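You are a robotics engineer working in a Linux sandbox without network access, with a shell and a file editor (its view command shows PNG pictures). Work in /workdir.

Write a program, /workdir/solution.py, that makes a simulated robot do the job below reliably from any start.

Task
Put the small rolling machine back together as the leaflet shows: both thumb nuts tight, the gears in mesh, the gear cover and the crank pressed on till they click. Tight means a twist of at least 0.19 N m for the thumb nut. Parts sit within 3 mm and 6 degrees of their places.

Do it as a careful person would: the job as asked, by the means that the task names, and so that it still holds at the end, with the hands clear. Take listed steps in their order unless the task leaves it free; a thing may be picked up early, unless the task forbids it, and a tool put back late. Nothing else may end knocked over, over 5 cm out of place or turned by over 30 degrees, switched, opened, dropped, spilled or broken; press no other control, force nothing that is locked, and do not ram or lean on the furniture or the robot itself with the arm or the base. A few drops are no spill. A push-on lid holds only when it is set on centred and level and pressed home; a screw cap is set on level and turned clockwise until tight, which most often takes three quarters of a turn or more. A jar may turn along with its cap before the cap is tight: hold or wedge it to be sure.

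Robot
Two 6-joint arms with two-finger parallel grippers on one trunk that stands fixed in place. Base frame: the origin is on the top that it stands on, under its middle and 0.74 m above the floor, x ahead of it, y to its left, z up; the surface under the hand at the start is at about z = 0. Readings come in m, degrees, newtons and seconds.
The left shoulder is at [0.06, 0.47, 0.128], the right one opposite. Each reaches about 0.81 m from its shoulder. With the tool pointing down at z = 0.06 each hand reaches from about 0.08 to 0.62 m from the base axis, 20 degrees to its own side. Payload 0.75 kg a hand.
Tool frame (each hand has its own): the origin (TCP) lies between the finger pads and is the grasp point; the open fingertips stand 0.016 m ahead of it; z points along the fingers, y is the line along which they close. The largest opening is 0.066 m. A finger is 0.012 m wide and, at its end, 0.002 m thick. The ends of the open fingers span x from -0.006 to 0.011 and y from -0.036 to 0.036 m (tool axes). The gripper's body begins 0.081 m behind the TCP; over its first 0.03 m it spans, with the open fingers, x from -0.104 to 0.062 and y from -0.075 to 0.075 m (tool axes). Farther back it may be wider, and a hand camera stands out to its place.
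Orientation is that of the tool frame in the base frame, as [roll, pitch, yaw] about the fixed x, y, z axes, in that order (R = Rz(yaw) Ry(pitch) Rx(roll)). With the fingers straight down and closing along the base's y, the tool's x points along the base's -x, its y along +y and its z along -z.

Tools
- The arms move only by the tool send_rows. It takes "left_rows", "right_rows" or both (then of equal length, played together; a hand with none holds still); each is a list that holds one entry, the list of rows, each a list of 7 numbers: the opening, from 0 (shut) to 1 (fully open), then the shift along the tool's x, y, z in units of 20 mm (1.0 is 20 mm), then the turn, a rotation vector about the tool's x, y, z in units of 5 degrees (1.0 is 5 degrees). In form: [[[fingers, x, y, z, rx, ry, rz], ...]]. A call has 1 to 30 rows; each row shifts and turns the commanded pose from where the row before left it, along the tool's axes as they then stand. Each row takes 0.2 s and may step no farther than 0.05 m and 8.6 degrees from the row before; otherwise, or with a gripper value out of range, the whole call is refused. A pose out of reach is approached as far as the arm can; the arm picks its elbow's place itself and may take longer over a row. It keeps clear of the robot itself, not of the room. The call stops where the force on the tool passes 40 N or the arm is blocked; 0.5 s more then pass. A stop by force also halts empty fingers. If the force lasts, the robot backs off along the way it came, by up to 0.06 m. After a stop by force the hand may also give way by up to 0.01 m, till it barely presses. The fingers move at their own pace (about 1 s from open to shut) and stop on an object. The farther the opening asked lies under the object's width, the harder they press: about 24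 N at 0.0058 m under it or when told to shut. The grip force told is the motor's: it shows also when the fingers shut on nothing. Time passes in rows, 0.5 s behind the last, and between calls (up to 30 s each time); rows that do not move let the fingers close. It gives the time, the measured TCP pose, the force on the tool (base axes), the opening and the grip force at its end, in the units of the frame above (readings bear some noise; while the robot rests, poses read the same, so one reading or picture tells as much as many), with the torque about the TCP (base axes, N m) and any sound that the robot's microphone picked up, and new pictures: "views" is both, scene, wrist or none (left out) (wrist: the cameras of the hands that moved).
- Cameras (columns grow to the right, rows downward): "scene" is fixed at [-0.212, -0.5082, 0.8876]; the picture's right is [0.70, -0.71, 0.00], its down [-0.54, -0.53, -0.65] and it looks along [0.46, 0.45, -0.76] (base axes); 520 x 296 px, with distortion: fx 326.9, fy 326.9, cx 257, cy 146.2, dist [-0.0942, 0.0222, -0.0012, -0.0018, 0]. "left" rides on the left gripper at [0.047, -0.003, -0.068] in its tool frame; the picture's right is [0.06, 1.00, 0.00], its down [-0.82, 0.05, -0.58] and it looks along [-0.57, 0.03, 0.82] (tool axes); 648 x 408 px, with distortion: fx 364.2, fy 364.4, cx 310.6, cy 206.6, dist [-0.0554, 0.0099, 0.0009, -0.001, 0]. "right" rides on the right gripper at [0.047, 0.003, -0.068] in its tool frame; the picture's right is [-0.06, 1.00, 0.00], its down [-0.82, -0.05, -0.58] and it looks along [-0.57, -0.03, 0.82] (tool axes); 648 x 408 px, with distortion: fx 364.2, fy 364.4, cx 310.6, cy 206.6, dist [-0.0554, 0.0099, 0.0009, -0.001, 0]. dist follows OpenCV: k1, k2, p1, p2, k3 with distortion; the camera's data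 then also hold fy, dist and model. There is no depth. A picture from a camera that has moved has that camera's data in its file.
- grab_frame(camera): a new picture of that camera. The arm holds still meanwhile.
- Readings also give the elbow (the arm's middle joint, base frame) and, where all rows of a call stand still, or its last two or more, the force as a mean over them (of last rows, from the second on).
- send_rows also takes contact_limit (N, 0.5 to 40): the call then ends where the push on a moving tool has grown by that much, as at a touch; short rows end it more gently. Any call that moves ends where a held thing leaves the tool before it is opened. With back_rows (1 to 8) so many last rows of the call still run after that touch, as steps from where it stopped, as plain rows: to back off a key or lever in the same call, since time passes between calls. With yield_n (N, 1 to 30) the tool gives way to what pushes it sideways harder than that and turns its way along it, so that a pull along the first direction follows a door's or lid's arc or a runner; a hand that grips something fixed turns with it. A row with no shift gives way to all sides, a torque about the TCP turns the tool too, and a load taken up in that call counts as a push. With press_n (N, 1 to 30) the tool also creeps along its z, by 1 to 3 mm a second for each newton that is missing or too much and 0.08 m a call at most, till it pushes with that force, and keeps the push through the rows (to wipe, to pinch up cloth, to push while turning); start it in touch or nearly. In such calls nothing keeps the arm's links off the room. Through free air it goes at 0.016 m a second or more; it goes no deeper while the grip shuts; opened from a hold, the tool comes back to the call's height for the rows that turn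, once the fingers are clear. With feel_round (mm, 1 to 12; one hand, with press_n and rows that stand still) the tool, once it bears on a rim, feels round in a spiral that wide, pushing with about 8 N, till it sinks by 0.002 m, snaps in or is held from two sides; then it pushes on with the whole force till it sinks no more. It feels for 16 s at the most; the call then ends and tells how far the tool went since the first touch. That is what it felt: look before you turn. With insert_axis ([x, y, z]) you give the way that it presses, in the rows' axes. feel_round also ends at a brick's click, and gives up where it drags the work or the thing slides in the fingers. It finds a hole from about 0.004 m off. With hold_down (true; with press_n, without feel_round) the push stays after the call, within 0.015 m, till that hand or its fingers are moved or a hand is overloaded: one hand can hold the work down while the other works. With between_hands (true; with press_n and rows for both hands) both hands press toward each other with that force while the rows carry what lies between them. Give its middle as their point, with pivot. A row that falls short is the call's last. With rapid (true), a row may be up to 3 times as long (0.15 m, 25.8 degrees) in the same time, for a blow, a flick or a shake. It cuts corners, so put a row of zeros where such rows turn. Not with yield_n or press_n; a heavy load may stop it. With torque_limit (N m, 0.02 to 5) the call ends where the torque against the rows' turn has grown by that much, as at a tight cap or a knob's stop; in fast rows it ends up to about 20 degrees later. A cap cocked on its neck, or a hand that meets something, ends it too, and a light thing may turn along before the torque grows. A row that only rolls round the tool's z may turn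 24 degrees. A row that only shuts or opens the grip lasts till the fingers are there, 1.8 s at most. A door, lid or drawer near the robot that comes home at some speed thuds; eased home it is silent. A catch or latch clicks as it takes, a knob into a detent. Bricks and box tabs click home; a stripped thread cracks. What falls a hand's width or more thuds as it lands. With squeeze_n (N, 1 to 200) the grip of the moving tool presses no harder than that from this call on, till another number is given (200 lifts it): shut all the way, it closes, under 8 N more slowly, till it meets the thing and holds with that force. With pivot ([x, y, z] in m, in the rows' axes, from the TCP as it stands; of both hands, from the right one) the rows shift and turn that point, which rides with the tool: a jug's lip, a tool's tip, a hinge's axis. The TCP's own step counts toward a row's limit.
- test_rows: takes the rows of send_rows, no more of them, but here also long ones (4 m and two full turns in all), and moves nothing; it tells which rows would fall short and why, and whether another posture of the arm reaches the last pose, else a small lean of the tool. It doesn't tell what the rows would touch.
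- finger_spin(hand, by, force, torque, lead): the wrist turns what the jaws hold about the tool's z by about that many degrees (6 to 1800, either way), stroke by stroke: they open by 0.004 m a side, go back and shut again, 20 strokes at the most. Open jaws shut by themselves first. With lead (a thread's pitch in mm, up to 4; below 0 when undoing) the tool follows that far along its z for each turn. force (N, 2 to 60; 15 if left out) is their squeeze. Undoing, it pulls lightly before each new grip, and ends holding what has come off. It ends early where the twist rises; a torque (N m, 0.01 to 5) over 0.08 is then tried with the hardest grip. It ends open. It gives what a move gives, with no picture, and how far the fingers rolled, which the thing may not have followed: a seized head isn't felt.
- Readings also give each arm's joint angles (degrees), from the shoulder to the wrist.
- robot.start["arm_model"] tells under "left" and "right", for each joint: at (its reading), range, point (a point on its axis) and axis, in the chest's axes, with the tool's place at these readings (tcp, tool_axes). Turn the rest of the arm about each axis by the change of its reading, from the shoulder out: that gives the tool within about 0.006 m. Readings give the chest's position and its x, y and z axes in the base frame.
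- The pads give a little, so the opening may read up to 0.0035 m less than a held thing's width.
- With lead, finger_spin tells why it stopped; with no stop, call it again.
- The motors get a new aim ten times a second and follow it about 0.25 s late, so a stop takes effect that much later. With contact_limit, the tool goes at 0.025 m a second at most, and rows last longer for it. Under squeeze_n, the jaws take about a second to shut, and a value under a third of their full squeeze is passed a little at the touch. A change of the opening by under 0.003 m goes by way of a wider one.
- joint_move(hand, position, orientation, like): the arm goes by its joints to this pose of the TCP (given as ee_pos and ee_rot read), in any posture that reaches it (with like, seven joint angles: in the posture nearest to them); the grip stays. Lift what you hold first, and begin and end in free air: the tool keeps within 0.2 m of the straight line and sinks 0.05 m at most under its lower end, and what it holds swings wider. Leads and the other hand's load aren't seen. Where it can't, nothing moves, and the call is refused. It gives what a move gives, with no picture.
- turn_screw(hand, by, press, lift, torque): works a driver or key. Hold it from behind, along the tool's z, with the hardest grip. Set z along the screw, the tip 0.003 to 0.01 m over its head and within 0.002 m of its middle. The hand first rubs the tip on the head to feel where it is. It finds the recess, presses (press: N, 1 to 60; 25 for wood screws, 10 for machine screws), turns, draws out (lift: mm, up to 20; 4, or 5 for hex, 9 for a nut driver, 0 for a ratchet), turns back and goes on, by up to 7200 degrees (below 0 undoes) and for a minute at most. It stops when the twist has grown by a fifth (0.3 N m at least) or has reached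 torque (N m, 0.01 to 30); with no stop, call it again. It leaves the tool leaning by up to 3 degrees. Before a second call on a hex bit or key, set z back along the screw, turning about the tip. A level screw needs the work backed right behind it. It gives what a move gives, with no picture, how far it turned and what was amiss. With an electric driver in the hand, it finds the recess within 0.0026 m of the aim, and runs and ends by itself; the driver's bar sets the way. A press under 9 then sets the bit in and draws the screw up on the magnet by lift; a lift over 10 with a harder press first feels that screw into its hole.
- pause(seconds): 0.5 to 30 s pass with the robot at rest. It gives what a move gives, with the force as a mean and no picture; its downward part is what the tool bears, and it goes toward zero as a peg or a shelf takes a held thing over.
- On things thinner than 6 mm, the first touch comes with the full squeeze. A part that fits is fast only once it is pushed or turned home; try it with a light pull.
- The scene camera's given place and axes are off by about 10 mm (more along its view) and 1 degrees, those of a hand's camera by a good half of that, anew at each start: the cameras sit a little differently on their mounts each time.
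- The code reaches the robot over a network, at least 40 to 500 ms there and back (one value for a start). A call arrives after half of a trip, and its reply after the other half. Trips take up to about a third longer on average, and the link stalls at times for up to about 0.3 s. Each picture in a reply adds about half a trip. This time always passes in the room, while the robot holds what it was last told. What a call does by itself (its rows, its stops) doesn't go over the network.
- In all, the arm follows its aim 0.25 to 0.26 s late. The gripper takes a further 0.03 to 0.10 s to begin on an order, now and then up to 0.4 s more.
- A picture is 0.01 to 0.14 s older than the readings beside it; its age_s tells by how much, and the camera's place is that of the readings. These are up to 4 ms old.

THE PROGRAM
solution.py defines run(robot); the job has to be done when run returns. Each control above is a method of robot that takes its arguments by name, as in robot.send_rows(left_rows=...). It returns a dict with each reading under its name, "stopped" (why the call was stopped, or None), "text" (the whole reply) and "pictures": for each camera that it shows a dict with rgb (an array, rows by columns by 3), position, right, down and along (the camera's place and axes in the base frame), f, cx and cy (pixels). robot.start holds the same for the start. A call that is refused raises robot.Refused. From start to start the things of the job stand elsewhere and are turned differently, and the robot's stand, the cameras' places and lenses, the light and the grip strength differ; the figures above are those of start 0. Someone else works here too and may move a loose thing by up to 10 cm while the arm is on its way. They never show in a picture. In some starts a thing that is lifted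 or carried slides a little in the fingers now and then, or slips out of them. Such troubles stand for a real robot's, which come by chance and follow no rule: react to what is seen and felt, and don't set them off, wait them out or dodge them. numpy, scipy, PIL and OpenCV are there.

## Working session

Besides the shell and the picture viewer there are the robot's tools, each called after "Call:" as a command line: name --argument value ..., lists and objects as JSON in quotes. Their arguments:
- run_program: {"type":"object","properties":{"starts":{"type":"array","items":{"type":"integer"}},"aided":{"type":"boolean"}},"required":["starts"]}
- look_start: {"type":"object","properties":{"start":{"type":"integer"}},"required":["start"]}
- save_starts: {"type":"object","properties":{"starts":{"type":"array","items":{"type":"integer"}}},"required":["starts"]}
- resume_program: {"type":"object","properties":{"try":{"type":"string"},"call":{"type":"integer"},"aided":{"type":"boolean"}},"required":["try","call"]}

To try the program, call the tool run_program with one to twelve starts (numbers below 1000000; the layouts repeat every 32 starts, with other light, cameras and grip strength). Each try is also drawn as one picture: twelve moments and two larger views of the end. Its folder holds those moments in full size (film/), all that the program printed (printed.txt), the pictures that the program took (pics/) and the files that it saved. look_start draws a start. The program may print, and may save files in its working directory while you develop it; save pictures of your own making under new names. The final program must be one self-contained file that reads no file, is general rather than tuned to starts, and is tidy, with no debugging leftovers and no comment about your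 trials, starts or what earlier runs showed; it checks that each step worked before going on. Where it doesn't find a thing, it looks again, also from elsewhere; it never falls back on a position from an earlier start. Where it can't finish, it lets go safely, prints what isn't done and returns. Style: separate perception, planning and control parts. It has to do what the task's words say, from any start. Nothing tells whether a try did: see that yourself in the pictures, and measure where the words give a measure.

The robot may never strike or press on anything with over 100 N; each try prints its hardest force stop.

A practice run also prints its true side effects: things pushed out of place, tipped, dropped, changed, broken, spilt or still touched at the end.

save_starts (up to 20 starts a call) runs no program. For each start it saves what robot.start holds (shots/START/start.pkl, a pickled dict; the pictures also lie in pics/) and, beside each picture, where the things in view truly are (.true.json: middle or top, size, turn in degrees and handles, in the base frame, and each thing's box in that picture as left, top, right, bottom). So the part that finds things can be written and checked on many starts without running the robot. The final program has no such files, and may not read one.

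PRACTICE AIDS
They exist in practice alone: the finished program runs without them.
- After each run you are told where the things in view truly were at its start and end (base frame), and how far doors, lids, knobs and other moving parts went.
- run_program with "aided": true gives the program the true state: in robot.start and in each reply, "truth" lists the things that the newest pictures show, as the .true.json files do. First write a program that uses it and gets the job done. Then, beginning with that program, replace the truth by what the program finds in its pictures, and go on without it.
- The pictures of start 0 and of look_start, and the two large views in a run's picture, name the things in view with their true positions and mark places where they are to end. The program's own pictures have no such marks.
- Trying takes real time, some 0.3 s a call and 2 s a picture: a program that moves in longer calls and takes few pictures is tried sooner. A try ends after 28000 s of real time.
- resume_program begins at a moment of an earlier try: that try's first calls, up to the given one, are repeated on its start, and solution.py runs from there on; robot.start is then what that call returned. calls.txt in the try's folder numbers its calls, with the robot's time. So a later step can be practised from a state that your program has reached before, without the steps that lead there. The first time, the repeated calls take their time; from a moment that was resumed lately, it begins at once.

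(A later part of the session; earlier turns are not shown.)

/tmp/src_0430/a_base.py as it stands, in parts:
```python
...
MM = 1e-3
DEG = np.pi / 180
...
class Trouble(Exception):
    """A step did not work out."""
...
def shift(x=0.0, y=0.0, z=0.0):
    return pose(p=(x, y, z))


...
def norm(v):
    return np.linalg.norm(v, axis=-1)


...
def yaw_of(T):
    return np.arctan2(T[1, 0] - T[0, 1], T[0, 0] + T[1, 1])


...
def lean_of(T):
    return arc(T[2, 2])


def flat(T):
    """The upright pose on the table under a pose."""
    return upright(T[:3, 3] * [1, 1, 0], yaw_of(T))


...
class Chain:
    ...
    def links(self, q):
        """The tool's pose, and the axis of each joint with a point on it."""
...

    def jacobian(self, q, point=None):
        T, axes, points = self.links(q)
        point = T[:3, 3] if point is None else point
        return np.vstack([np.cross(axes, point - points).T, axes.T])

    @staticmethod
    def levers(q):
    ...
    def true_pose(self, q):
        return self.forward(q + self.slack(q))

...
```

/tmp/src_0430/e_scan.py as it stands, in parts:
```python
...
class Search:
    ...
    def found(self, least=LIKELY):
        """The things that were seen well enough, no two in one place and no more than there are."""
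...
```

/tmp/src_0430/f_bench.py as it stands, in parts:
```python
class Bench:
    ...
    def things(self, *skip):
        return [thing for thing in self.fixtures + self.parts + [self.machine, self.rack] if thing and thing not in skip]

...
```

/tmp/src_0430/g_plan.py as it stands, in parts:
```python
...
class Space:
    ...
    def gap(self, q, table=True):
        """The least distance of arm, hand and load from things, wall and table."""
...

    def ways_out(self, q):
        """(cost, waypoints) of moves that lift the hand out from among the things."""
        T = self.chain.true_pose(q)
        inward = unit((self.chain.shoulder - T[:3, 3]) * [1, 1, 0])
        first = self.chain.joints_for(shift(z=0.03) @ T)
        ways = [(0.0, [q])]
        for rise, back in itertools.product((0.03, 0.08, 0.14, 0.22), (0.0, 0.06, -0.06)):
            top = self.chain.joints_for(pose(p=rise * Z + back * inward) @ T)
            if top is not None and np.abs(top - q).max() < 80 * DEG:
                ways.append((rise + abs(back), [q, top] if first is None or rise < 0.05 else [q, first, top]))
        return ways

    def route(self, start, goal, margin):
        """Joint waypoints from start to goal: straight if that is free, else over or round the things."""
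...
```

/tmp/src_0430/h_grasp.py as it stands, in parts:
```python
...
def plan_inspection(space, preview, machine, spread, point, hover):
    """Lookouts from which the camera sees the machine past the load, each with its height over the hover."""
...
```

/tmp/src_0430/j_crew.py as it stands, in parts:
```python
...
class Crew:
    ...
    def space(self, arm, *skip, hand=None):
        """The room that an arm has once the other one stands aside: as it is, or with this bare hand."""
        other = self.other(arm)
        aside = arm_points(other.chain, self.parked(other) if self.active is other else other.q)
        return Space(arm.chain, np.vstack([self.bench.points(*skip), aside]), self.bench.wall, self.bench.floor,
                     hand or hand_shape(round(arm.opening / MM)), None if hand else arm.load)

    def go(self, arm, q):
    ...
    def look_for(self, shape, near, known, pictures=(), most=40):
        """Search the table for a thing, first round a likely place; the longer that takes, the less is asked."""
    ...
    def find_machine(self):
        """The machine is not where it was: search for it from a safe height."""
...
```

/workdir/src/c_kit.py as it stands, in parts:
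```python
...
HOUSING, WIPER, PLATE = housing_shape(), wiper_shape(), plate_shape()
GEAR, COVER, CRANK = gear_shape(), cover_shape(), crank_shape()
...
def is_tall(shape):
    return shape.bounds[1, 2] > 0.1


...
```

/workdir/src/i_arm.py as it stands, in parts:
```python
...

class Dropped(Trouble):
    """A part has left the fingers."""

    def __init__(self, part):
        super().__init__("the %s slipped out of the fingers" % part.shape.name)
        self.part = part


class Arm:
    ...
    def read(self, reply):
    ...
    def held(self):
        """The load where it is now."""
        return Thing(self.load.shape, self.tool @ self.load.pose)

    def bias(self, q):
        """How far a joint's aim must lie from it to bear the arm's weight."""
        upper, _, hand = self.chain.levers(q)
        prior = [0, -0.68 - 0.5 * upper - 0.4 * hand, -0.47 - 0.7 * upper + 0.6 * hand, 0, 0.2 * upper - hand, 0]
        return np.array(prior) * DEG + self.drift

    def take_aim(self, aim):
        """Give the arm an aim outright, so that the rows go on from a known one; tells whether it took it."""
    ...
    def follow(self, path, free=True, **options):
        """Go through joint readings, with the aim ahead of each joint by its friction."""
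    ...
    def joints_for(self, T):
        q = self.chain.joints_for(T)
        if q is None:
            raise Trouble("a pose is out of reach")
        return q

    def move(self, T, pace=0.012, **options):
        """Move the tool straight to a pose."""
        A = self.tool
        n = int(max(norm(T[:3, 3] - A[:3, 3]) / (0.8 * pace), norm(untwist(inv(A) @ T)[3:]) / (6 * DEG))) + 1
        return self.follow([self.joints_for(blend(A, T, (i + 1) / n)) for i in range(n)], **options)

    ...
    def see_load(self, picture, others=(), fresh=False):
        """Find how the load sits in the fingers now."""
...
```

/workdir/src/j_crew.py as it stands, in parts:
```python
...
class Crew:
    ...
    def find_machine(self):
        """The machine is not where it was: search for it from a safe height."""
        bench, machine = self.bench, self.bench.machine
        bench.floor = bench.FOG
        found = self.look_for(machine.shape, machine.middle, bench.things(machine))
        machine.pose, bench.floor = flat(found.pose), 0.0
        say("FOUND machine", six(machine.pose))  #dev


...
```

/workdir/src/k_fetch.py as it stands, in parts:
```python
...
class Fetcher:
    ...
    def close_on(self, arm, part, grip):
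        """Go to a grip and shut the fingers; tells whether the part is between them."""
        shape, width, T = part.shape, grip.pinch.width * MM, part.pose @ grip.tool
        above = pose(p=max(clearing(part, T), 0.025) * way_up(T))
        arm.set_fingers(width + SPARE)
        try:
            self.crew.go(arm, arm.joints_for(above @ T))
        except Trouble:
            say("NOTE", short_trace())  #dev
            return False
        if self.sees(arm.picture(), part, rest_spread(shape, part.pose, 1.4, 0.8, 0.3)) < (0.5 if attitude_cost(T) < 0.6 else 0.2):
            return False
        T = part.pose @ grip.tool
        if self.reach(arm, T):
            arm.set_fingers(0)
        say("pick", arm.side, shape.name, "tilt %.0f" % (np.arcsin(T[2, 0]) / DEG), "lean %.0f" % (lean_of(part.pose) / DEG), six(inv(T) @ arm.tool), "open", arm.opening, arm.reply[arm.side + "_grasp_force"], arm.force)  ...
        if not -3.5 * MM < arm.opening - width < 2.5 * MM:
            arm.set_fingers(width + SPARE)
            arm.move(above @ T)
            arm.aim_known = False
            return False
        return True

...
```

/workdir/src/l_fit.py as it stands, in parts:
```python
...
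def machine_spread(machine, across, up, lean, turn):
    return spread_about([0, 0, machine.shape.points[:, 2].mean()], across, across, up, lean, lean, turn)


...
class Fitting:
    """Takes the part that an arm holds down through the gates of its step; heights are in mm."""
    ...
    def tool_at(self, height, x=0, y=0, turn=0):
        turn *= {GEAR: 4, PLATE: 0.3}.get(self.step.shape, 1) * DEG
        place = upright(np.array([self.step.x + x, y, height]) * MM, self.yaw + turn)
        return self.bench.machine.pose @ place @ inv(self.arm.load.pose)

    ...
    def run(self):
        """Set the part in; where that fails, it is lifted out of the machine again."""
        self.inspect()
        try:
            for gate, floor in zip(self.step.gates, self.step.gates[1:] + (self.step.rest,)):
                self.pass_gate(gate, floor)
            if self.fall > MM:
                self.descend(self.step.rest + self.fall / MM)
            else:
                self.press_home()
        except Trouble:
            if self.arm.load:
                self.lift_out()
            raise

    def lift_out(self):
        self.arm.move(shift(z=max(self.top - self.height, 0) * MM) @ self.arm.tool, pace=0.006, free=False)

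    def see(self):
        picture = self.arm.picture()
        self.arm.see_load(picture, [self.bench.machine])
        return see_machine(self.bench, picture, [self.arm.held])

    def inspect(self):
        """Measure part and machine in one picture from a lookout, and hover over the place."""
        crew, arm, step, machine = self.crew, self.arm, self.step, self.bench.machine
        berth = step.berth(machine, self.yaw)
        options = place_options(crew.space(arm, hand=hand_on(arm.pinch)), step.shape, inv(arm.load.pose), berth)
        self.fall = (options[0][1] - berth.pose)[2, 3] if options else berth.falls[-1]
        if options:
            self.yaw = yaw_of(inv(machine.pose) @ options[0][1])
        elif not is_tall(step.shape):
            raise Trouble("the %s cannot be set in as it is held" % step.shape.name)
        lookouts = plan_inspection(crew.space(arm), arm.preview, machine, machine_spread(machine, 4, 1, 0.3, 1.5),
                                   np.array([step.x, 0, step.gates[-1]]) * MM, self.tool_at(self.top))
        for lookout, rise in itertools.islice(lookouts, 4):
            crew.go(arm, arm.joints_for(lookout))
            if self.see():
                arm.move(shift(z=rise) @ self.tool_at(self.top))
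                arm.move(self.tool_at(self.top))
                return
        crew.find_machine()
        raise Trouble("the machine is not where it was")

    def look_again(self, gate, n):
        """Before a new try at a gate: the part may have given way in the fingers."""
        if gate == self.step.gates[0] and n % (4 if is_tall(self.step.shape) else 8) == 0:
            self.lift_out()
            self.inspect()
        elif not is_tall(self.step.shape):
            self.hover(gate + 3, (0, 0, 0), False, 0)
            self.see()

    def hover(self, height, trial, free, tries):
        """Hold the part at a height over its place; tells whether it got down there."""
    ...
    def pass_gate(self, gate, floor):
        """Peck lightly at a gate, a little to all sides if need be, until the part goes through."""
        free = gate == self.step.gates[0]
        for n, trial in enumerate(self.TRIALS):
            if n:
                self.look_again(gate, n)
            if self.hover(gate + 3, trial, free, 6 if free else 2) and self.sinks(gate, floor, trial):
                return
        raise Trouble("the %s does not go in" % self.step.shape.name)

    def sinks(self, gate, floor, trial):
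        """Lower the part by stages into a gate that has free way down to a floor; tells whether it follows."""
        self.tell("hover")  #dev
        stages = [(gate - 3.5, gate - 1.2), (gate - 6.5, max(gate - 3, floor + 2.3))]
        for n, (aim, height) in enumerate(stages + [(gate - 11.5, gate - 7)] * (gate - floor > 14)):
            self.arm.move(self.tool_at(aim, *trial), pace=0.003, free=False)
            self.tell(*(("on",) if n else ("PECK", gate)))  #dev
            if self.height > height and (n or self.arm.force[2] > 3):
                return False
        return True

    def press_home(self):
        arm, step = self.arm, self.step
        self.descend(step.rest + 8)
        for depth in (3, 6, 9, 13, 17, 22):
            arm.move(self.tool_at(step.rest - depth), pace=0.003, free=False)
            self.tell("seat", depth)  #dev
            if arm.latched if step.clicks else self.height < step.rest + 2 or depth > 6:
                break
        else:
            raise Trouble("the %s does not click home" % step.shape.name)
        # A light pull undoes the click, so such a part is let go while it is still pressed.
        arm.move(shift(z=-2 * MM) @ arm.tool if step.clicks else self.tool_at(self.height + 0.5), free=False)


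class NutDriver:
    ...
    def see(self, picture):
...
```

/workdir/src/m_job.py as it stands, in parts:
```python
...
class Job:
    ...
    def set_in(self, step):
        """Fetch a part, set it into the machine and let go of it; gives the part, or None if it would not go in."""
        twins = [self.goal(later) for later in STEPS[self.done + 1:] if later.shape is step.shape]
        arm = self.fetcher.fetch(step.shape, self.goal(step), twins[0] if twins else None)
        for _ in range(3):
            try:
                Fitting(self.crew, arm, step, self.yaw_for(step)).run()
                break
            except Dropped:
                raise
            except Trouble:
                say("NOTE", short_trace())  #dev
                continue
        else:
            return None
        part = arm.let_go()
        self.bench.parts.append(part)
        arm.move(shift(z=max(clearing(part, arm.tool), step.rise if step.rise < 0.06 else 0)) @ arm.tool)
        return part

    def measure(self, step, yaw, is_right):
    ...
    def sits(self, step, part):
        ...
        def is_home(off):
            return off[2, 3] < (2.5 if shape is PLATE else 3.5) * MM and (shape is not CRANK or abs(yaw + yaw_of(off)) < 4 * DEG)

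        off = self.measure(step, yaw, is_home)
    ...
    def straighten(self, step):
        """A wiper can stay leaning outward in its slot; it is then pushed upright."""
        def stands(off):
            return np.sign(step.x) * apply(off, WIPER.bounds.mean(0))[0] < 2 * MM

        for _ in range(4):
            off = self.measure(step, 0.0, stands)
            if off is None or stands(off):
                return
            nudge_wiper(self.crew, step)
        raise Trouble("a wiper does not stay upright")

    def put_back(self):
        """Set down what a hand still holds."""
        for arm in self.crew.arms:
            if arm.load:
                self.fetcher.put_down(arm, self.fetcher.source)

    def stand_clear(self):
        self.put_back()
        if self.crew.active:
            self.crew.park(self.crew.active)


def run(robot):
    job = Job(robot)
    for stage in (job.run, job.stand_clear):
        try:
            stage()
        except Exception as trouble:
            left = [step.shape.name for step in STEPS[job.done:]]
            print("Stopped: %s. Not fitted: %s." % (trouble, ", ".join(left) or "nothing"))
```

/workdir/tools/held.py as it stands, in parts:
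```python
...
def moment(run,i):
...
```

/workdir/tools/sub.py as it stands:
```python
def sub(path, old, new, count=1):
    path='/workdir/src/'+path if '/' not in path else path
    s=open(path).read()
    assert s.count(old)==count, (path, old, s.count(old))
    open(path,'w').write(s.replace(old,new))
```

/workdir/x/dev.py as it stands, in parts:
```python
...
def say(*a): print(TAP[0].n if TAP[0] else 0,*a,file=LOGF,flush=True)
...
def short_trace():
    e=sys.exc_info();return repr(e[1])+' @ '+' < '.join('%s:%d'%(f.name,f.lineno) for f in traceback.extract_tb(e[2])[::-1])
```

```bash
cd /workdir && python tools/sm.py 052 | cut -c1-900; grep -n "PECK\|  on \|hover\|seat\|blocked" runs/052_start22/log.txt | cut -c1-130 | sed -n 12,50p
```

```text
052_start1 |0 L |1 L |2 L18 |3 L-18 #thud@171 DROPPED@171 ex0.72 FOUND@184 L-30 <the machine is out of reach plan_inspection<inspect>@201x3 put90 L-43 p26:3 |4 L9 #thud@270 FORCED@271 DROPPED@271 ex0.88 FOUND@284 L9 |5 L-9 FORCED@341 DROPPED@341 ex0.70 FOUND@356 L-30 |6 R-9 <the side plate cannot be set in as it is h inspect<run>@408x3 put0 R-9 |7 => enough 464 clock 786 wall 605 cpu 74 MB 426
052_start10 |0 L chk(0.83,2.0) |1 L |2 L9 p26:2 |3 L-9 #thud@179 FORCED@180 DROPPED@180 ex0.82 FOUND@193 L30 p26:2 chk(0.90,-1.7) |4 L9 p156:2 |5 L |6 R FORCED@334 DROPPED@334 ex1.00 FOUND@347 R L8 L-9 put0 L p140:5 |7 => enough 473 clock 742 wall 567 cpu 60 MB 433
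052_start12 |0 L chk(0.82,1.9) |1 L chk(0.83,2.9) |2 L5 chk(0.70,2.9) chk(0.73,4.0) |3 L chk(0.74,4.5) chk(0.89,2.6) chk(0.81,1.5) chk(0.72,1.6) |4 L #thud@220 FORCED@221 DROPPED@221 ex0.92 FOUND@234 L chk(0.85,-2.0) |5 L9 #thud@285 FORCED@286 DROPPED@286 ex0.81 FOUND@299 L24 put90 L-48 |6 L p140:5 |7 => enough 416 clock 850 wall 610 cpu 66 MB 416
052_start19 |0 L p26:2 |1 L #thud@119 FORCED@120 DROPPED@120 ex0.69 FOUND@137 L put90 L-48 |2 L3 p26:5 chk(0.66,4.5) chk(0.81,10.2) chk(0.90,15.1) L-43 put90 L-30 chk(0.59,0.0) |3 L9 |4 L1 |5 L9 |6 L FORCED@431 DROPPED@431 ex0.98 FOUND@444 <SB no arm can bring the side plate to its pla fetch<set_in>@450x3 => failed at 6 Trouble('no arm can bring the side plate to its place') @ fetch:2302 < set_in:2796 < seat:2780 < do:2769 < do:2999 < assemble:2751 < run:2746 < run:3008 463 clock 785 wall 626 cpu 100 MB 454
052_start22 |0 L10 |1 L9 FORCED@107 DROPPED@107 ex0.71 FOUND@124 L-42 p26:4 |2 L30 FORCED@192 DROPPED@192 ex0.81 FOUND@209 L-42 <there is no free way for the left arm go<go>@226x3 put90 L-31 p26:3 |3 L18 chk(0.66,13.0) chk(0.59,2.3) <nudge>@323x2 chk(0.65,2.5) chk(0.64,5.9) chk(0.45,-0.6) chk(0.65,16.0) <nudge>@347x2 chk(0.51,-0.3) chk(0.43,-7.4) chk(0.62,16.4) <nudge>@368x2 chk(0.58,-0.3) chk(0.68,-3.5) chk(0.45,-6.0) chk(0.63,17.5) <nudge>@391x2 => failed at 4 Trouble('a wiper does not stay upright') @ straighten:2865 < assemble:2755 < run:2746 < run:3008 395 clock 747 wall 598 cpu 119 MB 416
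052_start3 |0 L |1 L9 |2 L18 #thud@136 FORCED@137 DROPPED@137 ex0.79 FOUND@150 L-23 chk(0.72,2.4) chk(0.71,2.0) |3 L2 L2 L41 MISSING@273 ex0.86 FOUND@283 L11 put90 L-30 p26:2 |4 L18 |5 L1 #thud@387 FORCED@388 DROPPED@388 ex0.92 FOUND@401 L-30 |6 R put0 L |7 => enough 503 clock 934 wall 826 cpu 203 MB 399
052_start5 |0 L |1 L chk(0.79,2.8) |2 L6 #thud@126 FORCED@127 DROPPED@127 ex0.78 FOUND@140 L9 |3 L48 <there is no free way for the left arm go<go>@183x3 put90 L48 <there is no free way for the left arm go<go>@202x3 put90 L48 <there is no free way for the left arm go<go>@221x3 put90 L48 <there is no free way for the left arm go<go>@240x3 put90 L48 <there is no free way for the left arm go<go>@260x3 put90 L48 <there is no free way for the left arm go<go>@279x3 put90 L48 p26:2 chk(0.96,2.1) chk(0.97,1.8) |4 L DROPPED@338 ex0.93 FOUND@350 L #thud@363 FORCED@364 DROPPED@364 ex0.91 FOUND@377 L |5 L |6 L |7 => enough 490 clock 1100 wall 973 cpu 268 MB 435
052_start7 |0 L |1 L7 |2 L24 <blocked>@135x28 p26:4 <blocked>@272x7 <the blue wiper does not go in pass_gate<run>@291 <blocked>@296x19 #thud@363 DROPPED@363 ex0.84 FOUND@376 L9 |3 L-31 #thud@418 FORCED@419 DROPPED@419 ex0.92 FOUND@434 L-30 put0 L9 |4 L |5 L18 FORCED@534 DROPPED@534 ex0.94 FOUND@547 L-36 |6 L p140:3 |7 => enough 636 clock 1083 wall 907 cpu 134 MB 412
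83:165    PECK 26 [-2.27 -1.72 25.68 -0.4   0.35  0.7 ] [-0.2 -0.5  0.1]
84:166    on [-4.16 -3.66 25.42 -0.71  0.96  1.16] [-0.9 -0.5  3.7]
85:169    hover [ 0.15 -0.38 30.68 -0.17  0.07 -0.97] [-0.9  2.1 -1.3]
86:170    PECK 26 [-1.2  -1.37 25.15 -0.41  0.37 -1.14] [-0.6 -0.1  0. ]
87:171    on [-0.54 -0.57 20.94 -0.07  0.2  -1.14] [-0.2  0.4  0.2]
88:172    seat 3 [-1.27 -0.63 14.47 -0.24  0.47 -0.28] [-0.3  1.7  1.4]
136:257    hover [ 0.14 -0.81 29.34 -0.04  0.07  0.05] [ 0.5 -0.4 -0.4]
137:258    PECK 26 [ 0.48 -0.31 24.2  -0.11 -0.01 -0.02] [ 0.3 -1.8  2.2]
138:259    on [-0.26 -0.2  23.78  0.01  0.21  0.1 ] [-0.3  1.1  4.1]
139:262    hover [ 0.41 -0.12 28.45  0.06 -0.01  0.17] [1.2 0.4 0.2]
140:263    PECK 26 [-1.03 -1.2  24.87 -0.32  0.28 -0.09] [0.8 0.6 2.3]
141:264    on [-2.63 -1.71 24.53 -0.44  0.78 -0.04] [-0.1  1.1  5.7]
142:267    hover [ 0.39  0.44 28.84  0.06 -0.08  0.98] [-0.6  0.   0.5]
143:268    PECK 26 [ 0.05  0.71 24.35 -0.11  0.03  0.88] [-0.3 -1.1  1.3]
144:269    on [ 0.22  0.07 19.28 -0.13 -0.05  0.72] [-0.4  1.6  2.4]
145:270    seat 3 [ 0.52  0.22 12.82  0.11  0.09  0.13] [-1.6  0.3  1.8]
159:297    hover [ 0.52 -0.33 29.79  0.02  0.03  0.07] [-1.4  3.9 -0.6]
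160:298    PECK 26 [-0.57 -0.97 23.61 -0.19  0.34  0.24] [ 0.5 -0.4  1.8]
161:299    on [-2.21 -1.73 23.   -0.3   0.64  0.34] [ 0.7 -0.8  4.8]
162:300    seat 3 [-7.3  -3.36 22.72 -0.9   1.72  0.16] [ 0.2 -1.  12.2]
163:301    seat 6 [-8.24 -3.8  22.87 -1.1   1.82  0.31] [ 0.   0.  12.7]
164:302    seat 9 [-10.85  -4.22  22.52  -1.47   2.11   0.02] [-0.1 -0.3 13.9]
```

```bash
cd /workdir && cat tools/held.py tools/ld.py; grep -n "^18[0-9] \|^17[5-9] " runs/052_start5/log.txt | cut -c1-200 | head -30; grep -n "^22[0-9] " runs/052_start22/log.txt | cut -c1-200 | head
```

```text
# rebuild a moment with a held part: exec after ld.py; job,arm,step=moment(run,shot)
def moment(run,i):
    d=glob.glob('/workdir/runs/'+run)[0];S=pickle.load(open(d+'/shots.pkl','rb'));s=S[i]
    n=max(k for k in (int(f.split('_')[-1][:-3]) for f in glob.glob(d+'/state_*.gz')) if k<s['n'])
    job,_,_=load(d+'/state_%d.gz'%n);arm=job.crew.left if s['side']=='left' else job.crew.right
    step=STEPS[job.done];T=s['fits'][0][2];arm.q=s['q'];arm.opening=s['opening'];arm.load=Thing(step.shape,inv(s['tool'])@T)
    arm.pinch=min(PINCHES[step.shape],key=lambda p:abs(p.width*MM-s['opening']));arm.last_picture=pic(s);job.crew.active=arm
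    P=[p for p in job.bench.parts if p.shape is step.shape];job.bench.parts.remove(min(P,key=lambda p:norm(p.middle-arm.held.middle)))
    return job,arm,step,S
import glob,pickle,sys,time,json
exec(''.join(open(f).read() for f in sorted(glob.glob('/workdir/src/*.py'))))
exec(open('/workdir/x/pk.py').read())
def say(*a): pass
def true_pose(t): return upright([*t['centre'][:2],t['foot_top_z'][0]],t['yaw']*DEG)@shift(-.0327*(t['name']=='crank'))
np.set_printoptions(precision=2,suppress=True,linewidth=200)
def six(D): return np.r_[D[:3,3]/MM,rotvec(D[:3,:3])/DEG]
def pic(s):
    p=Picture(s['data']|(dict(rgb=cv2.imdecode(s['jpg'],1)) if 'jpg' in s else {}));p.pose=s['pose'];p.joints=s['q'];p.mask_fingers(inv(s['tool'])@s['pose'],s['opening']);return p
def draw(p,items,sc=3,half=None,centre=None,others=(),gain=1):
    im=cv2.resize(np.clip(p.rgb[:,:,::-1].astype(float)*gain,0,255).astype(np.uint8),None,fx=sc,fy=sc,interpolation=cv2.INTER_CUBIC);allp=[]
    for k,(sh,T,*o) in enumerate(items):
        pts=visible_edges(p,sh,T,o[0] if o else others)[0]
        if not len(pts): continue
        u=p.pixels(apply(T,pts));ok=p.shows(apply(T,pts));allp.append(u[ok])
        for a in u[ok]: cv2.circle(im,tuple(((a+.5)*sc*8-4).astype(int)),8,[(0,0,255),(0,255,0),(255,0,255),(0,255,255)][k%4],-1,cv2.LINE_AA,3)
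    if half:
        c=np.array(centre) if centre is not None else (np.vstack(allp).mean(0) if sum(map(len,allp)) else p.centre);c=(c*sc).astype(int);h=int(half*sc)
        im=np.pad(im,((h,h),(h,h),(0,0)))[c[1]:c[1]+2*h,c[0]:c[0]+2*h]
    return im
def sheet(ims,cols,out):
    h=max(i.shape[0] for i in ims);w=max(i.shape[1] for i in ims);ims=[np.pad(i,((0,h-i.shape[0]),(0,w-i.shape[1]),(0,0))) for i in ims]
    while len(ims)%cols: ims.append(ims[0]*0)
    cv2.imwrite(out,np.vstack([np.hstack(ims[i:i+cols]) for i in range(0,len(ims),cols)]))
def label(im,t): im=np.ascontiguousarray(im);cv2.putText(im,t,(3,13),0,.45,(0,255,255),1);return im
def dims(build,x0,pics,T0,sig=(2,2,.2,.1,.1,.01),psig=.7,cam=(.4,.4,.4,.1,.1,.1)):
    x=np.array(x0,float);n=len(x);m=len(pics);g=np.zeros(6);c=np.zeros((m,6))
    P=np.r_[np.broadcast_to(psig,n),sigmas(*sig),np.tile(sigmas(*cam),m)]
    f=[locate(p,build(*x),T0,np.diag(sigmas(*sig))) for p in pics];T0=max(f,key=lambda a:a.support*min(a.count,60)).pose
    for it,reach in enumerate((5,4,3,3,2,2,2,1.5,1.5)):
        H=np.diag(P**-2.);b=-np.r_[x-x0,g,c.ravel()]/P**2;sh=build(*x);res=[]
        for i,p in enumerate(pics):
            T=T0@twist(g+c[i]);eye=apply(inv(T),p.pose[:3,3]);pts,tan,sg=sh.edges(eye);ok=~sh.hides(pts,eye,-.35*MM)&p.shows(apply(T,pts))
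            if ok.sum()<5: continue
            u,nr,J=linearise(p,T,pts[ok],tan[ok]);off,st=p.find_edges(u,nr,sg[ok],np.full(len(u),float(reach)));A=np.zeros((len(u),len(P)))
            for k in range(n):
                for e in(1e-3,-1e-3):
                    p2=build(*(x+np.eye(n)[k]*e)).edges(eye)[0]
                    if len(p2)==len(pts): A[:,k]=(J[:,:3]*(p2-pts)[ok]).sum(1)/e;break
            A[:,n:n+6]=J;A[:,n+6+6*i:n+12+6*i]=J;w=st**2/(st**2+14**2)/.3**2/(1+(off/(.5*reach))**2)**2
            H+=A.T@(A*w[:,None]);b+=A.T@(w*off);res.append(np.mean((abs(off)<.9)*np.minimum(st/16,1)))
        d=np.linalg.solve(H,b);x=x+d[:n];g=g+d[n:n+6];c=c+d[n+6:].reshape(m,6)
    print('x',x,'sd',np.sqrt(np.diag(np.linalg.inv(H)))[:n],'sup',np.array(res),'pose',six(T0@twist(g)))
    return build(*x),[T0@twist(g+c[i]) for i in range(m)]

def truths(S):
    T=[]
    for s in S:
        for t in s['truth']:
            if 'centre' in t and not any(u['name']==t['name'] and norm(np.subtract(u['centre'],t['centre']))<.005 for u in T): T.append(t)
    tr={}
    for t in T: tr.setdefault(t['name'],[]).append(upright([*t['centre'][:2],t['foot_top_z'][0]],t['yaw']*DEG)@shift(-.0327*(t['name']=='crank')))
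    return tr
106:177    loc 54 sees blue wiper 0.66 84 [ 1.2  0.9 -0.2  0.4  0.1  0. ]
107:181 pick left blue wiper tilt 48 lean 90 [ 0.59  0.1   0.1   0.24 -0.11  0.06] open 0.0192 23.1 [ 0.9 -2.2  0.6]
108:183    trk 55 see_load blue wiper 0.76 51 [-8.   1.1  0.3  0.2  4.8  0.1]
109:183 inspection [-84.89  84.89  25.  ] cost 7.66
110:183 NOTE Trouble('there is no free way for the left arm') @ go:2052 < go:2993 < inspect:2549 < run:2515 < set_in:2799
111:183 inspection [-84.89  84.89  25.  ] cost 7.66
112:183 NOTE Trouble('there is no free way for the left arm') @ go:2052 < go:2993 < inspect:2549 < run:2515 < set_in:2799
113:183 inspection [-84.89  84.89  25.  ] cost 7.66
114:183 NOTE Trouble('there is no free way for the left arm') @ go:2052 < go:2993 < inspect:2549 < run:2515 < set_in:2799
115:185    trk 56 see_load blue wiper 0.72 51 [ 0.1  0.1  0.   0.  -0.  -0. ]
116:189 put left blue wiper tilt 43 lean 90 [195.82 157.42  28.66]
115:224 pick left blue wiper tilt -42 lean 90 [-1.79  6.56 -1.53 -1.77 -0.07  0.17] open 0.0189 25.6 [ 6.   1.1 25.4]
116:226    trk 63 see_load blue wiper 0.77 84 [ 5.1 -1.5 -1.2 -0.5 -1.6 -0.2]
117:226 inspection [  0.18 -29.96  55.  ] cost 2.57
118:226 NOTE Trouble('there is no free way for the left arm') @ go:2052 < go:2993 < inspect:2549 < run:2515 < set_in:2799
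119:226 inspection [  0.18 -29.96  55.  ] cost 2.57
120:226 NOTE Trouble('there is no free way for the left arm') @ go:2052 < go:2993 < inspect:2549 < run:2515 < set_in:2799
121:226 inspection [  0.18 -29.96  55.  ] cost 2.57
122:226 NOTE Trouble('there is no free way for the left arm') @ go:2052 < go:2993 < inspect:2549 < run:2515 < set_in:2799
123:229    trk 64 see_load blue wiper 0.86 84 [-0.6  0.3  1.1  0.1 -0.  -0.1]
```

```bash
cd /workdir && cat > /tmp/t1.py <<'E'
exec(open('tools/ld.py').read());exec(open('tools/held.py').read())
for run,shot in(('052_start5',55),('052_start22',63)):
    job,arm,step,S=moment(run,shot);crew=job.crew;sp=crew.space(arm)
    arm.see_load(arm.last_picture,fresh=True)
    f=Fitting(crew,arm,step,0.0);m=job.bench.machine
    L=list(itertools.islice(plan_inspection(crew.space(arm),arm.preview,m,machine_spread(m,4,1,.3,1.5),np.array([step.x,0,step.gates[-1]])*MM,f.tool_at(f.top)),4))
    print(run,'q',arm.q/DEG,'gap',sp.gap(arm.q)/MM,'held heights',np.array(arm.held.heights)/MM)
    for h in(.01,.02,.03,.05,.08,.14):
        q=arm.chain.joints_for(shift(z=h)@arm.tool);print(h,None if q is None else (q/DEG,round(sp.gap(q)/MM,1)))
    for T,r in L:
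        q=arm.joints_for(T);t=time.time();print('goal',q/DEG,round(sp.gap(q)/MM,1),[ (None if x is None else len(x)) for x in (sp.route(arm.q,q,14*MM),sp.route(arm.q,q,5*MM))],'%.1f s'%(time.time()-t))
E
python /tmp/t1.py
```

```text
052_start5 q [39.2  26.   99.66 33.3  90.87 47.33] gap 1.9328059172358039 held heights [50.1 68.6]
0.01 (array([39.2 , 24.93, 99.2 , 33.31, 92.13, 48.22]), np.float64(2.2))
0.02 (array([39.2 , 23.9 , 98.67, 33.34, 93.39, 49.13]), np.float64(2.2))
0.03 (array([39.2 , 22.92, 98.07, 33.39, 94.68, 50.05]), np.float64(2.0))
0.05 (array([39.2 , 21.08, 96.7 , 33.56, 97.29, 51.93]), np.float64(2.2))
0.08 (array([ 39.2 ,  18.67,  94.16,  33.99, 101.29,  54.87]), np.float64(3.6))
0.14 (array([ 39.2 ,  15.21,  87.32,  35.59, 109.53,  61.28]), 25.0)
goal [ 28.86 -36.99 145.57  44.94  46.78 -72.99] 25.0 [None, None] 7.9 s
goal [ 76.91 -29.78 135.37  -5.76  28.8    3.74] 13.6 [None, None] 7.6 s
goal [ 59.13 -26.02 138.85  26.5   25.22 -38.24] 8.4 [None, None] 6.9 s
goal [ 46.18 -24.36 131.52  34.72  36.64 -52.71] 25.0 [None, None] 7.2 s
052_start22 q [ -11.57   -7.39  145.42   42.79   67.73 -129.84] gap 3.19920585045279 held heights [39.07 46.49]
0.01 (array([ -11.57,   -9.27,  144.67,   42.16,   69.77, -128.08]), np.float64(3.2))
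0.02 (array([ -11.57,  -11.04,  143.85,   41.61,   71.81, -126.39]), np.float64(3.4))
0.03 (array([ -11.57,  -12.71,  142.96,   41.13,   73.84, -124.75]), np.float64(3.3))
0.05 (array([ -11.57,  -15.72,  140.96,   40.38,   77.83, -121.64]), np.float64(3.3))
0.08 (array([ -11.57,  -19.45,  137.49,   39.71,   83.63, -117.32]), np.float64(3.1))
0.14 (array([ -11.57,  -24.28,  129.04,   39.6 ,   94.39, -109.54]), np.float64(21.0))
goal [36.52 12.   93.39 55.21 59.61 97.49] 13.5 [None, None] 7.3 s
goal [ 31.67 -10.89 127.63  60.81  56.66  83.54] 25.0 [5, 3] 3.8 s
goal [ 42.64   1.75 113.28  60.5   49.31  92.04] 24.8 [6, 4] 3.8 s
goal [23.12 17.63 91.03 56.41 67.73 85.87] 25.0 [3, 3] 4.1 s
```

```bash
cd /workdir && cp -r src /tmp/src_0450 && cat > /tmp/e.py <<'E'
exec(open('tools/sub.py').read())
sub('i_arm.py','class Dropped(Trouble):','class Dropped(Exception):')
sub('l_fit.py','''            if self.arm.load:
                self.lift_out()
            raise''','''            self.lift_out()
            raise''')
sub('m_job.py','''            except Dropped:
                raise
            except Trouble:
                say("NOTE", short_trace())  #dev''','''            except Trouble:
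                say("NOTE", short_trace())  #dev''')
sub('l_fit.py','''            crew.go(arm, arm.joints_for(lookout))
            if self.see():
                arm.move(shift(z=rise) @ self.tool_at(self.top))
                arm.move(self.tool_at(self.top))
                return
        crew.find_machine()
        raise Trouble("the machine is not where it was")
''','''            if crew.gets_to(arm, lookout):
                looked = True
                if self.see():
                    arm.move(shift(z=rise) @ self.tool_at(self.top))
                    arm.move(self.tool_at(self.top))
                    return
        if looked:
            crew.find_machine()
        raise Trouble("the machine is not seen from over the place of the %s" % step.shape.name)
''')
sub('l_fit.py','''        for lookout, rise in itertools.islice(lookouts, 4):
''','''        looked = False
        for lookout, rise in itertools.islice(lookouts, 4):
''')
sub('l_fit.py','''        if gate == self.step.gates[0] and n % (4 if is_tall(self.step.shape) else 8) == 0:
            self.lift_out()
            self.inspect()
        elif not is_tall(self.step.shape):
''','''        tall = is_tall(self.step.shape)
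        if gate == self.step.gates[0] and (n % (4 if tall else 8) == 0 or tall and self.arm.force[2] > 7):
            self.lift_out()
            self.inspect()
        elif not tall:
''')
sub('l_fit.py','''        free = gate == self.step.gates[0]
        for n, trial in enumerate(self.TRIALS):
            if n:
                self.look_again(gate, n)
            if self.hover(gate + 3, trial, free, 6 if free else 2) and self.sinks(gate, floor, trial):
                return
''','''        free, blocked = gate == self.step.gates[0], 0
        for n, trial in enumerate(self.TRIALS):
            if n:
                self.look_again(gate, n)
            if not self.hover(gate + 3, trial, free, 6 if free else 2):
                blocked += 1
            elif self.sinks(gate, floor, trial):
                return
            if blocked == 6:
                break
''')
sub('l_fit.py','''        stages = [(gate - 3.5, gate - 1.2), (gate - 6.5, max(gate - 3, floor + 2.3))]
        for n, (aim, height) in enumerate(stages + [(gate - 11.5, gate - 7)] * (gate - floor > 14)):
''','''        stages = [(gate - 3.5, gate - 1.2), (gate - 6.5, max(gate - 3, floor + 2.3))]
        if gate - floor > (10.5 if floor == self.step.rest else 14):
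            stages.append((gate - 11.5, gate - 7))
        for n, (aim, height) in enumerate(stages):
''')
sub('l_fit.py','''            raise Trouble("the %s does not click home" % step.shape.name)
''','''            raise Trouble("the %s does not click home" % step.shape.name)
        if not step.clicks and self.height > step.rest + 6:
            raise Trouble("the %s does not go down to its place" % step.shape.name)
''')
sub('m_job.py','''            return off[2, 3] < (2.5 if shape is PLATE else 3.5) * MM and (shape is not CRANK or abs(yaw + yaw_of(off)) < 4 * DEG)
''','''            turned = shape is CRANK and abs(yaw + yaw_of(off)) > 4 * DEG
            return off[2, 3] < (2.5 if shape is PLATE else 3.5) * MM and norm(off[:2, 3]) < 3.5 * MM \\
                and lean_of(off) < 7 * DEG and not turned
''')
sub('g_plan.py','''    def ways_out(self, q):''','''    def is_free_above(self, q, rise):
        """Whether the hand can rise straight up by so much and stay about as clear of things as it is."""
        T, least = self.chain.true_pose(q), self.gap(q) - MM
        column = [self.chain.joints_for(shift(z=height) @ T) for height in np.linspace(rise, 0, 6, endpoint=False)]
        return all(joints is not None and self.gap(joints) > least for joints in column)

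    def ways_out(self, q):''')
sub('j_crew.py','''        for _ in range(3):
            space = self.space(arm)
            route = space.route(arm.q, q, 14 * MM) or space.route(arm.q, q, 5 * MM)
            if route is None:
                raise Trouble("there is no free way for the %s arm" % arm.side)
            stopped = arm.follow(route)
            if not stopped:
                if not arm.aim_known and not arm.load and space.gap(q) > 15 * MM:
                    before = arm.q  #dev
                    arm.take_aim(q + arm.bias(q) - arm.drift)
                    say("retook aim", (before - q) / DEG, (arm.q - q) / DEG)  #dev
                return
            say("go stopped", stopped)  #dev
            arm.move(shift(z=0.02) @ arm.tool)
        raise Trouble("the %s arm is held up: %s" % (arm.side, stopped))
''','''        for _ in range(4):
            space = self.space(arm)
            route = space.route(arm.q, q, 14 * MM) or space.route(arm.q, q, 5 * MM)
            if route is None:
                if space.gap(arm.q) > 8 * MM or not space.is_free_above(arm.q, 0.06):
                    break
                say("NOTE lift", space.gap(arm.q) / MM)  #dev
                arm.move(shift(z=0.06) @ arm.tool)
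            elif arm.follow(route):
                say("go stopped", arm.reply["stopped"])  #dev
                arm.move(shift(z=0.02) @ arm.tool)
            else:
                if not arm.aim_known and not arm.load and space.gap(q) > 15 * MM:
                    before = arm.q  #dev
                    arm.take_aim(q + arm.bias(q) - arm.drift)
                    say("retook aim", (before - q) / DEG, (arm.q - q) / DEG)  #dev
                return
        raise Trouble("there is no free way for the %s arm" % arm.side)

    def gets_to(self, arm, T):
        """Bring the tool to a pose; tells whether there was a way."""
        try:
            self.go(arm, arm.joints_for(T))
        except Trouble:
            say("NOTE", short_trace())  #dev
            return False
        return True
''')
sub('k_fetch.py','''        try:
            self.crew.go(arm, arm.joints_for(above @ T))
        except Trouble:
            say("NOTE", short_trace())  #dev
            return False
''','''        if not self.crew.gets_to(arm, above @ T):
            return False
''')
sub('j_crew.py','''        found = self.look_for(machine.shape, machine.middle, bench.things(machine))
        machine.pose, bench.floor = flat(found.pose), 0.0
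''','''        try:
            machine.pose = flat(self.look_for(machine.shape, machine.middle, bench.things(machine)).pose)
        finally:
            bench.floor = 0.0
''')
sub('a_base.py','''    def jacobian(self, q, point=None):
        T, axes, points = self.links(q)
        point = T[:3, 3] if point is None else point
        return np.vstack([np.cross(axes, point - points).T, axes.T])

''','')
E
python /tmp/e.py; grep -n "jacobian" -r src x/*.py tools/*.py | head -3; grep -n "def rest_spread" -A14 src/e_scan.py; grep -n "NOTE\|_go\|def short_trace" x/dev.py | head
```

```text
125:def rest_spread(shape, T, across, up=1.5, lean=0.4, turn=3):
126-    """The spread of a resting thing whose place is known to so many mm."""
127-    thing = Thing(shape, T)
128-    turn = 0 if shape.period == 0 and lean_of(T) < DEG else 8 if shape is GEAR else turn
129-    return spread_about(inv(T) @ pose(p=[*thing.middle[:2], thing.heights[0]]), across, across, up, lean, lean, turn)
130-
131-
132-def loose_spread(thing, eye):
133-    """The spread of a thing whose outline was matched as if on the table; it may lie on another, or lean on it."""
134-    sight = unit(eye - thing.middle)
135-    across = unit(np.cross(sight, X))
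136-    pivot = inv(thing.pose) @ pose(np.c_[across, np.cross(sight, across), sight], thing.middle)
137-    turn = 3 + 4 * MM / thing.shape.size / DEG
138-    return spread_about(pivot, 2.5, 2.5, 9, turn + 3, turn + 3, turn)
139-
49:def short_trace():
```

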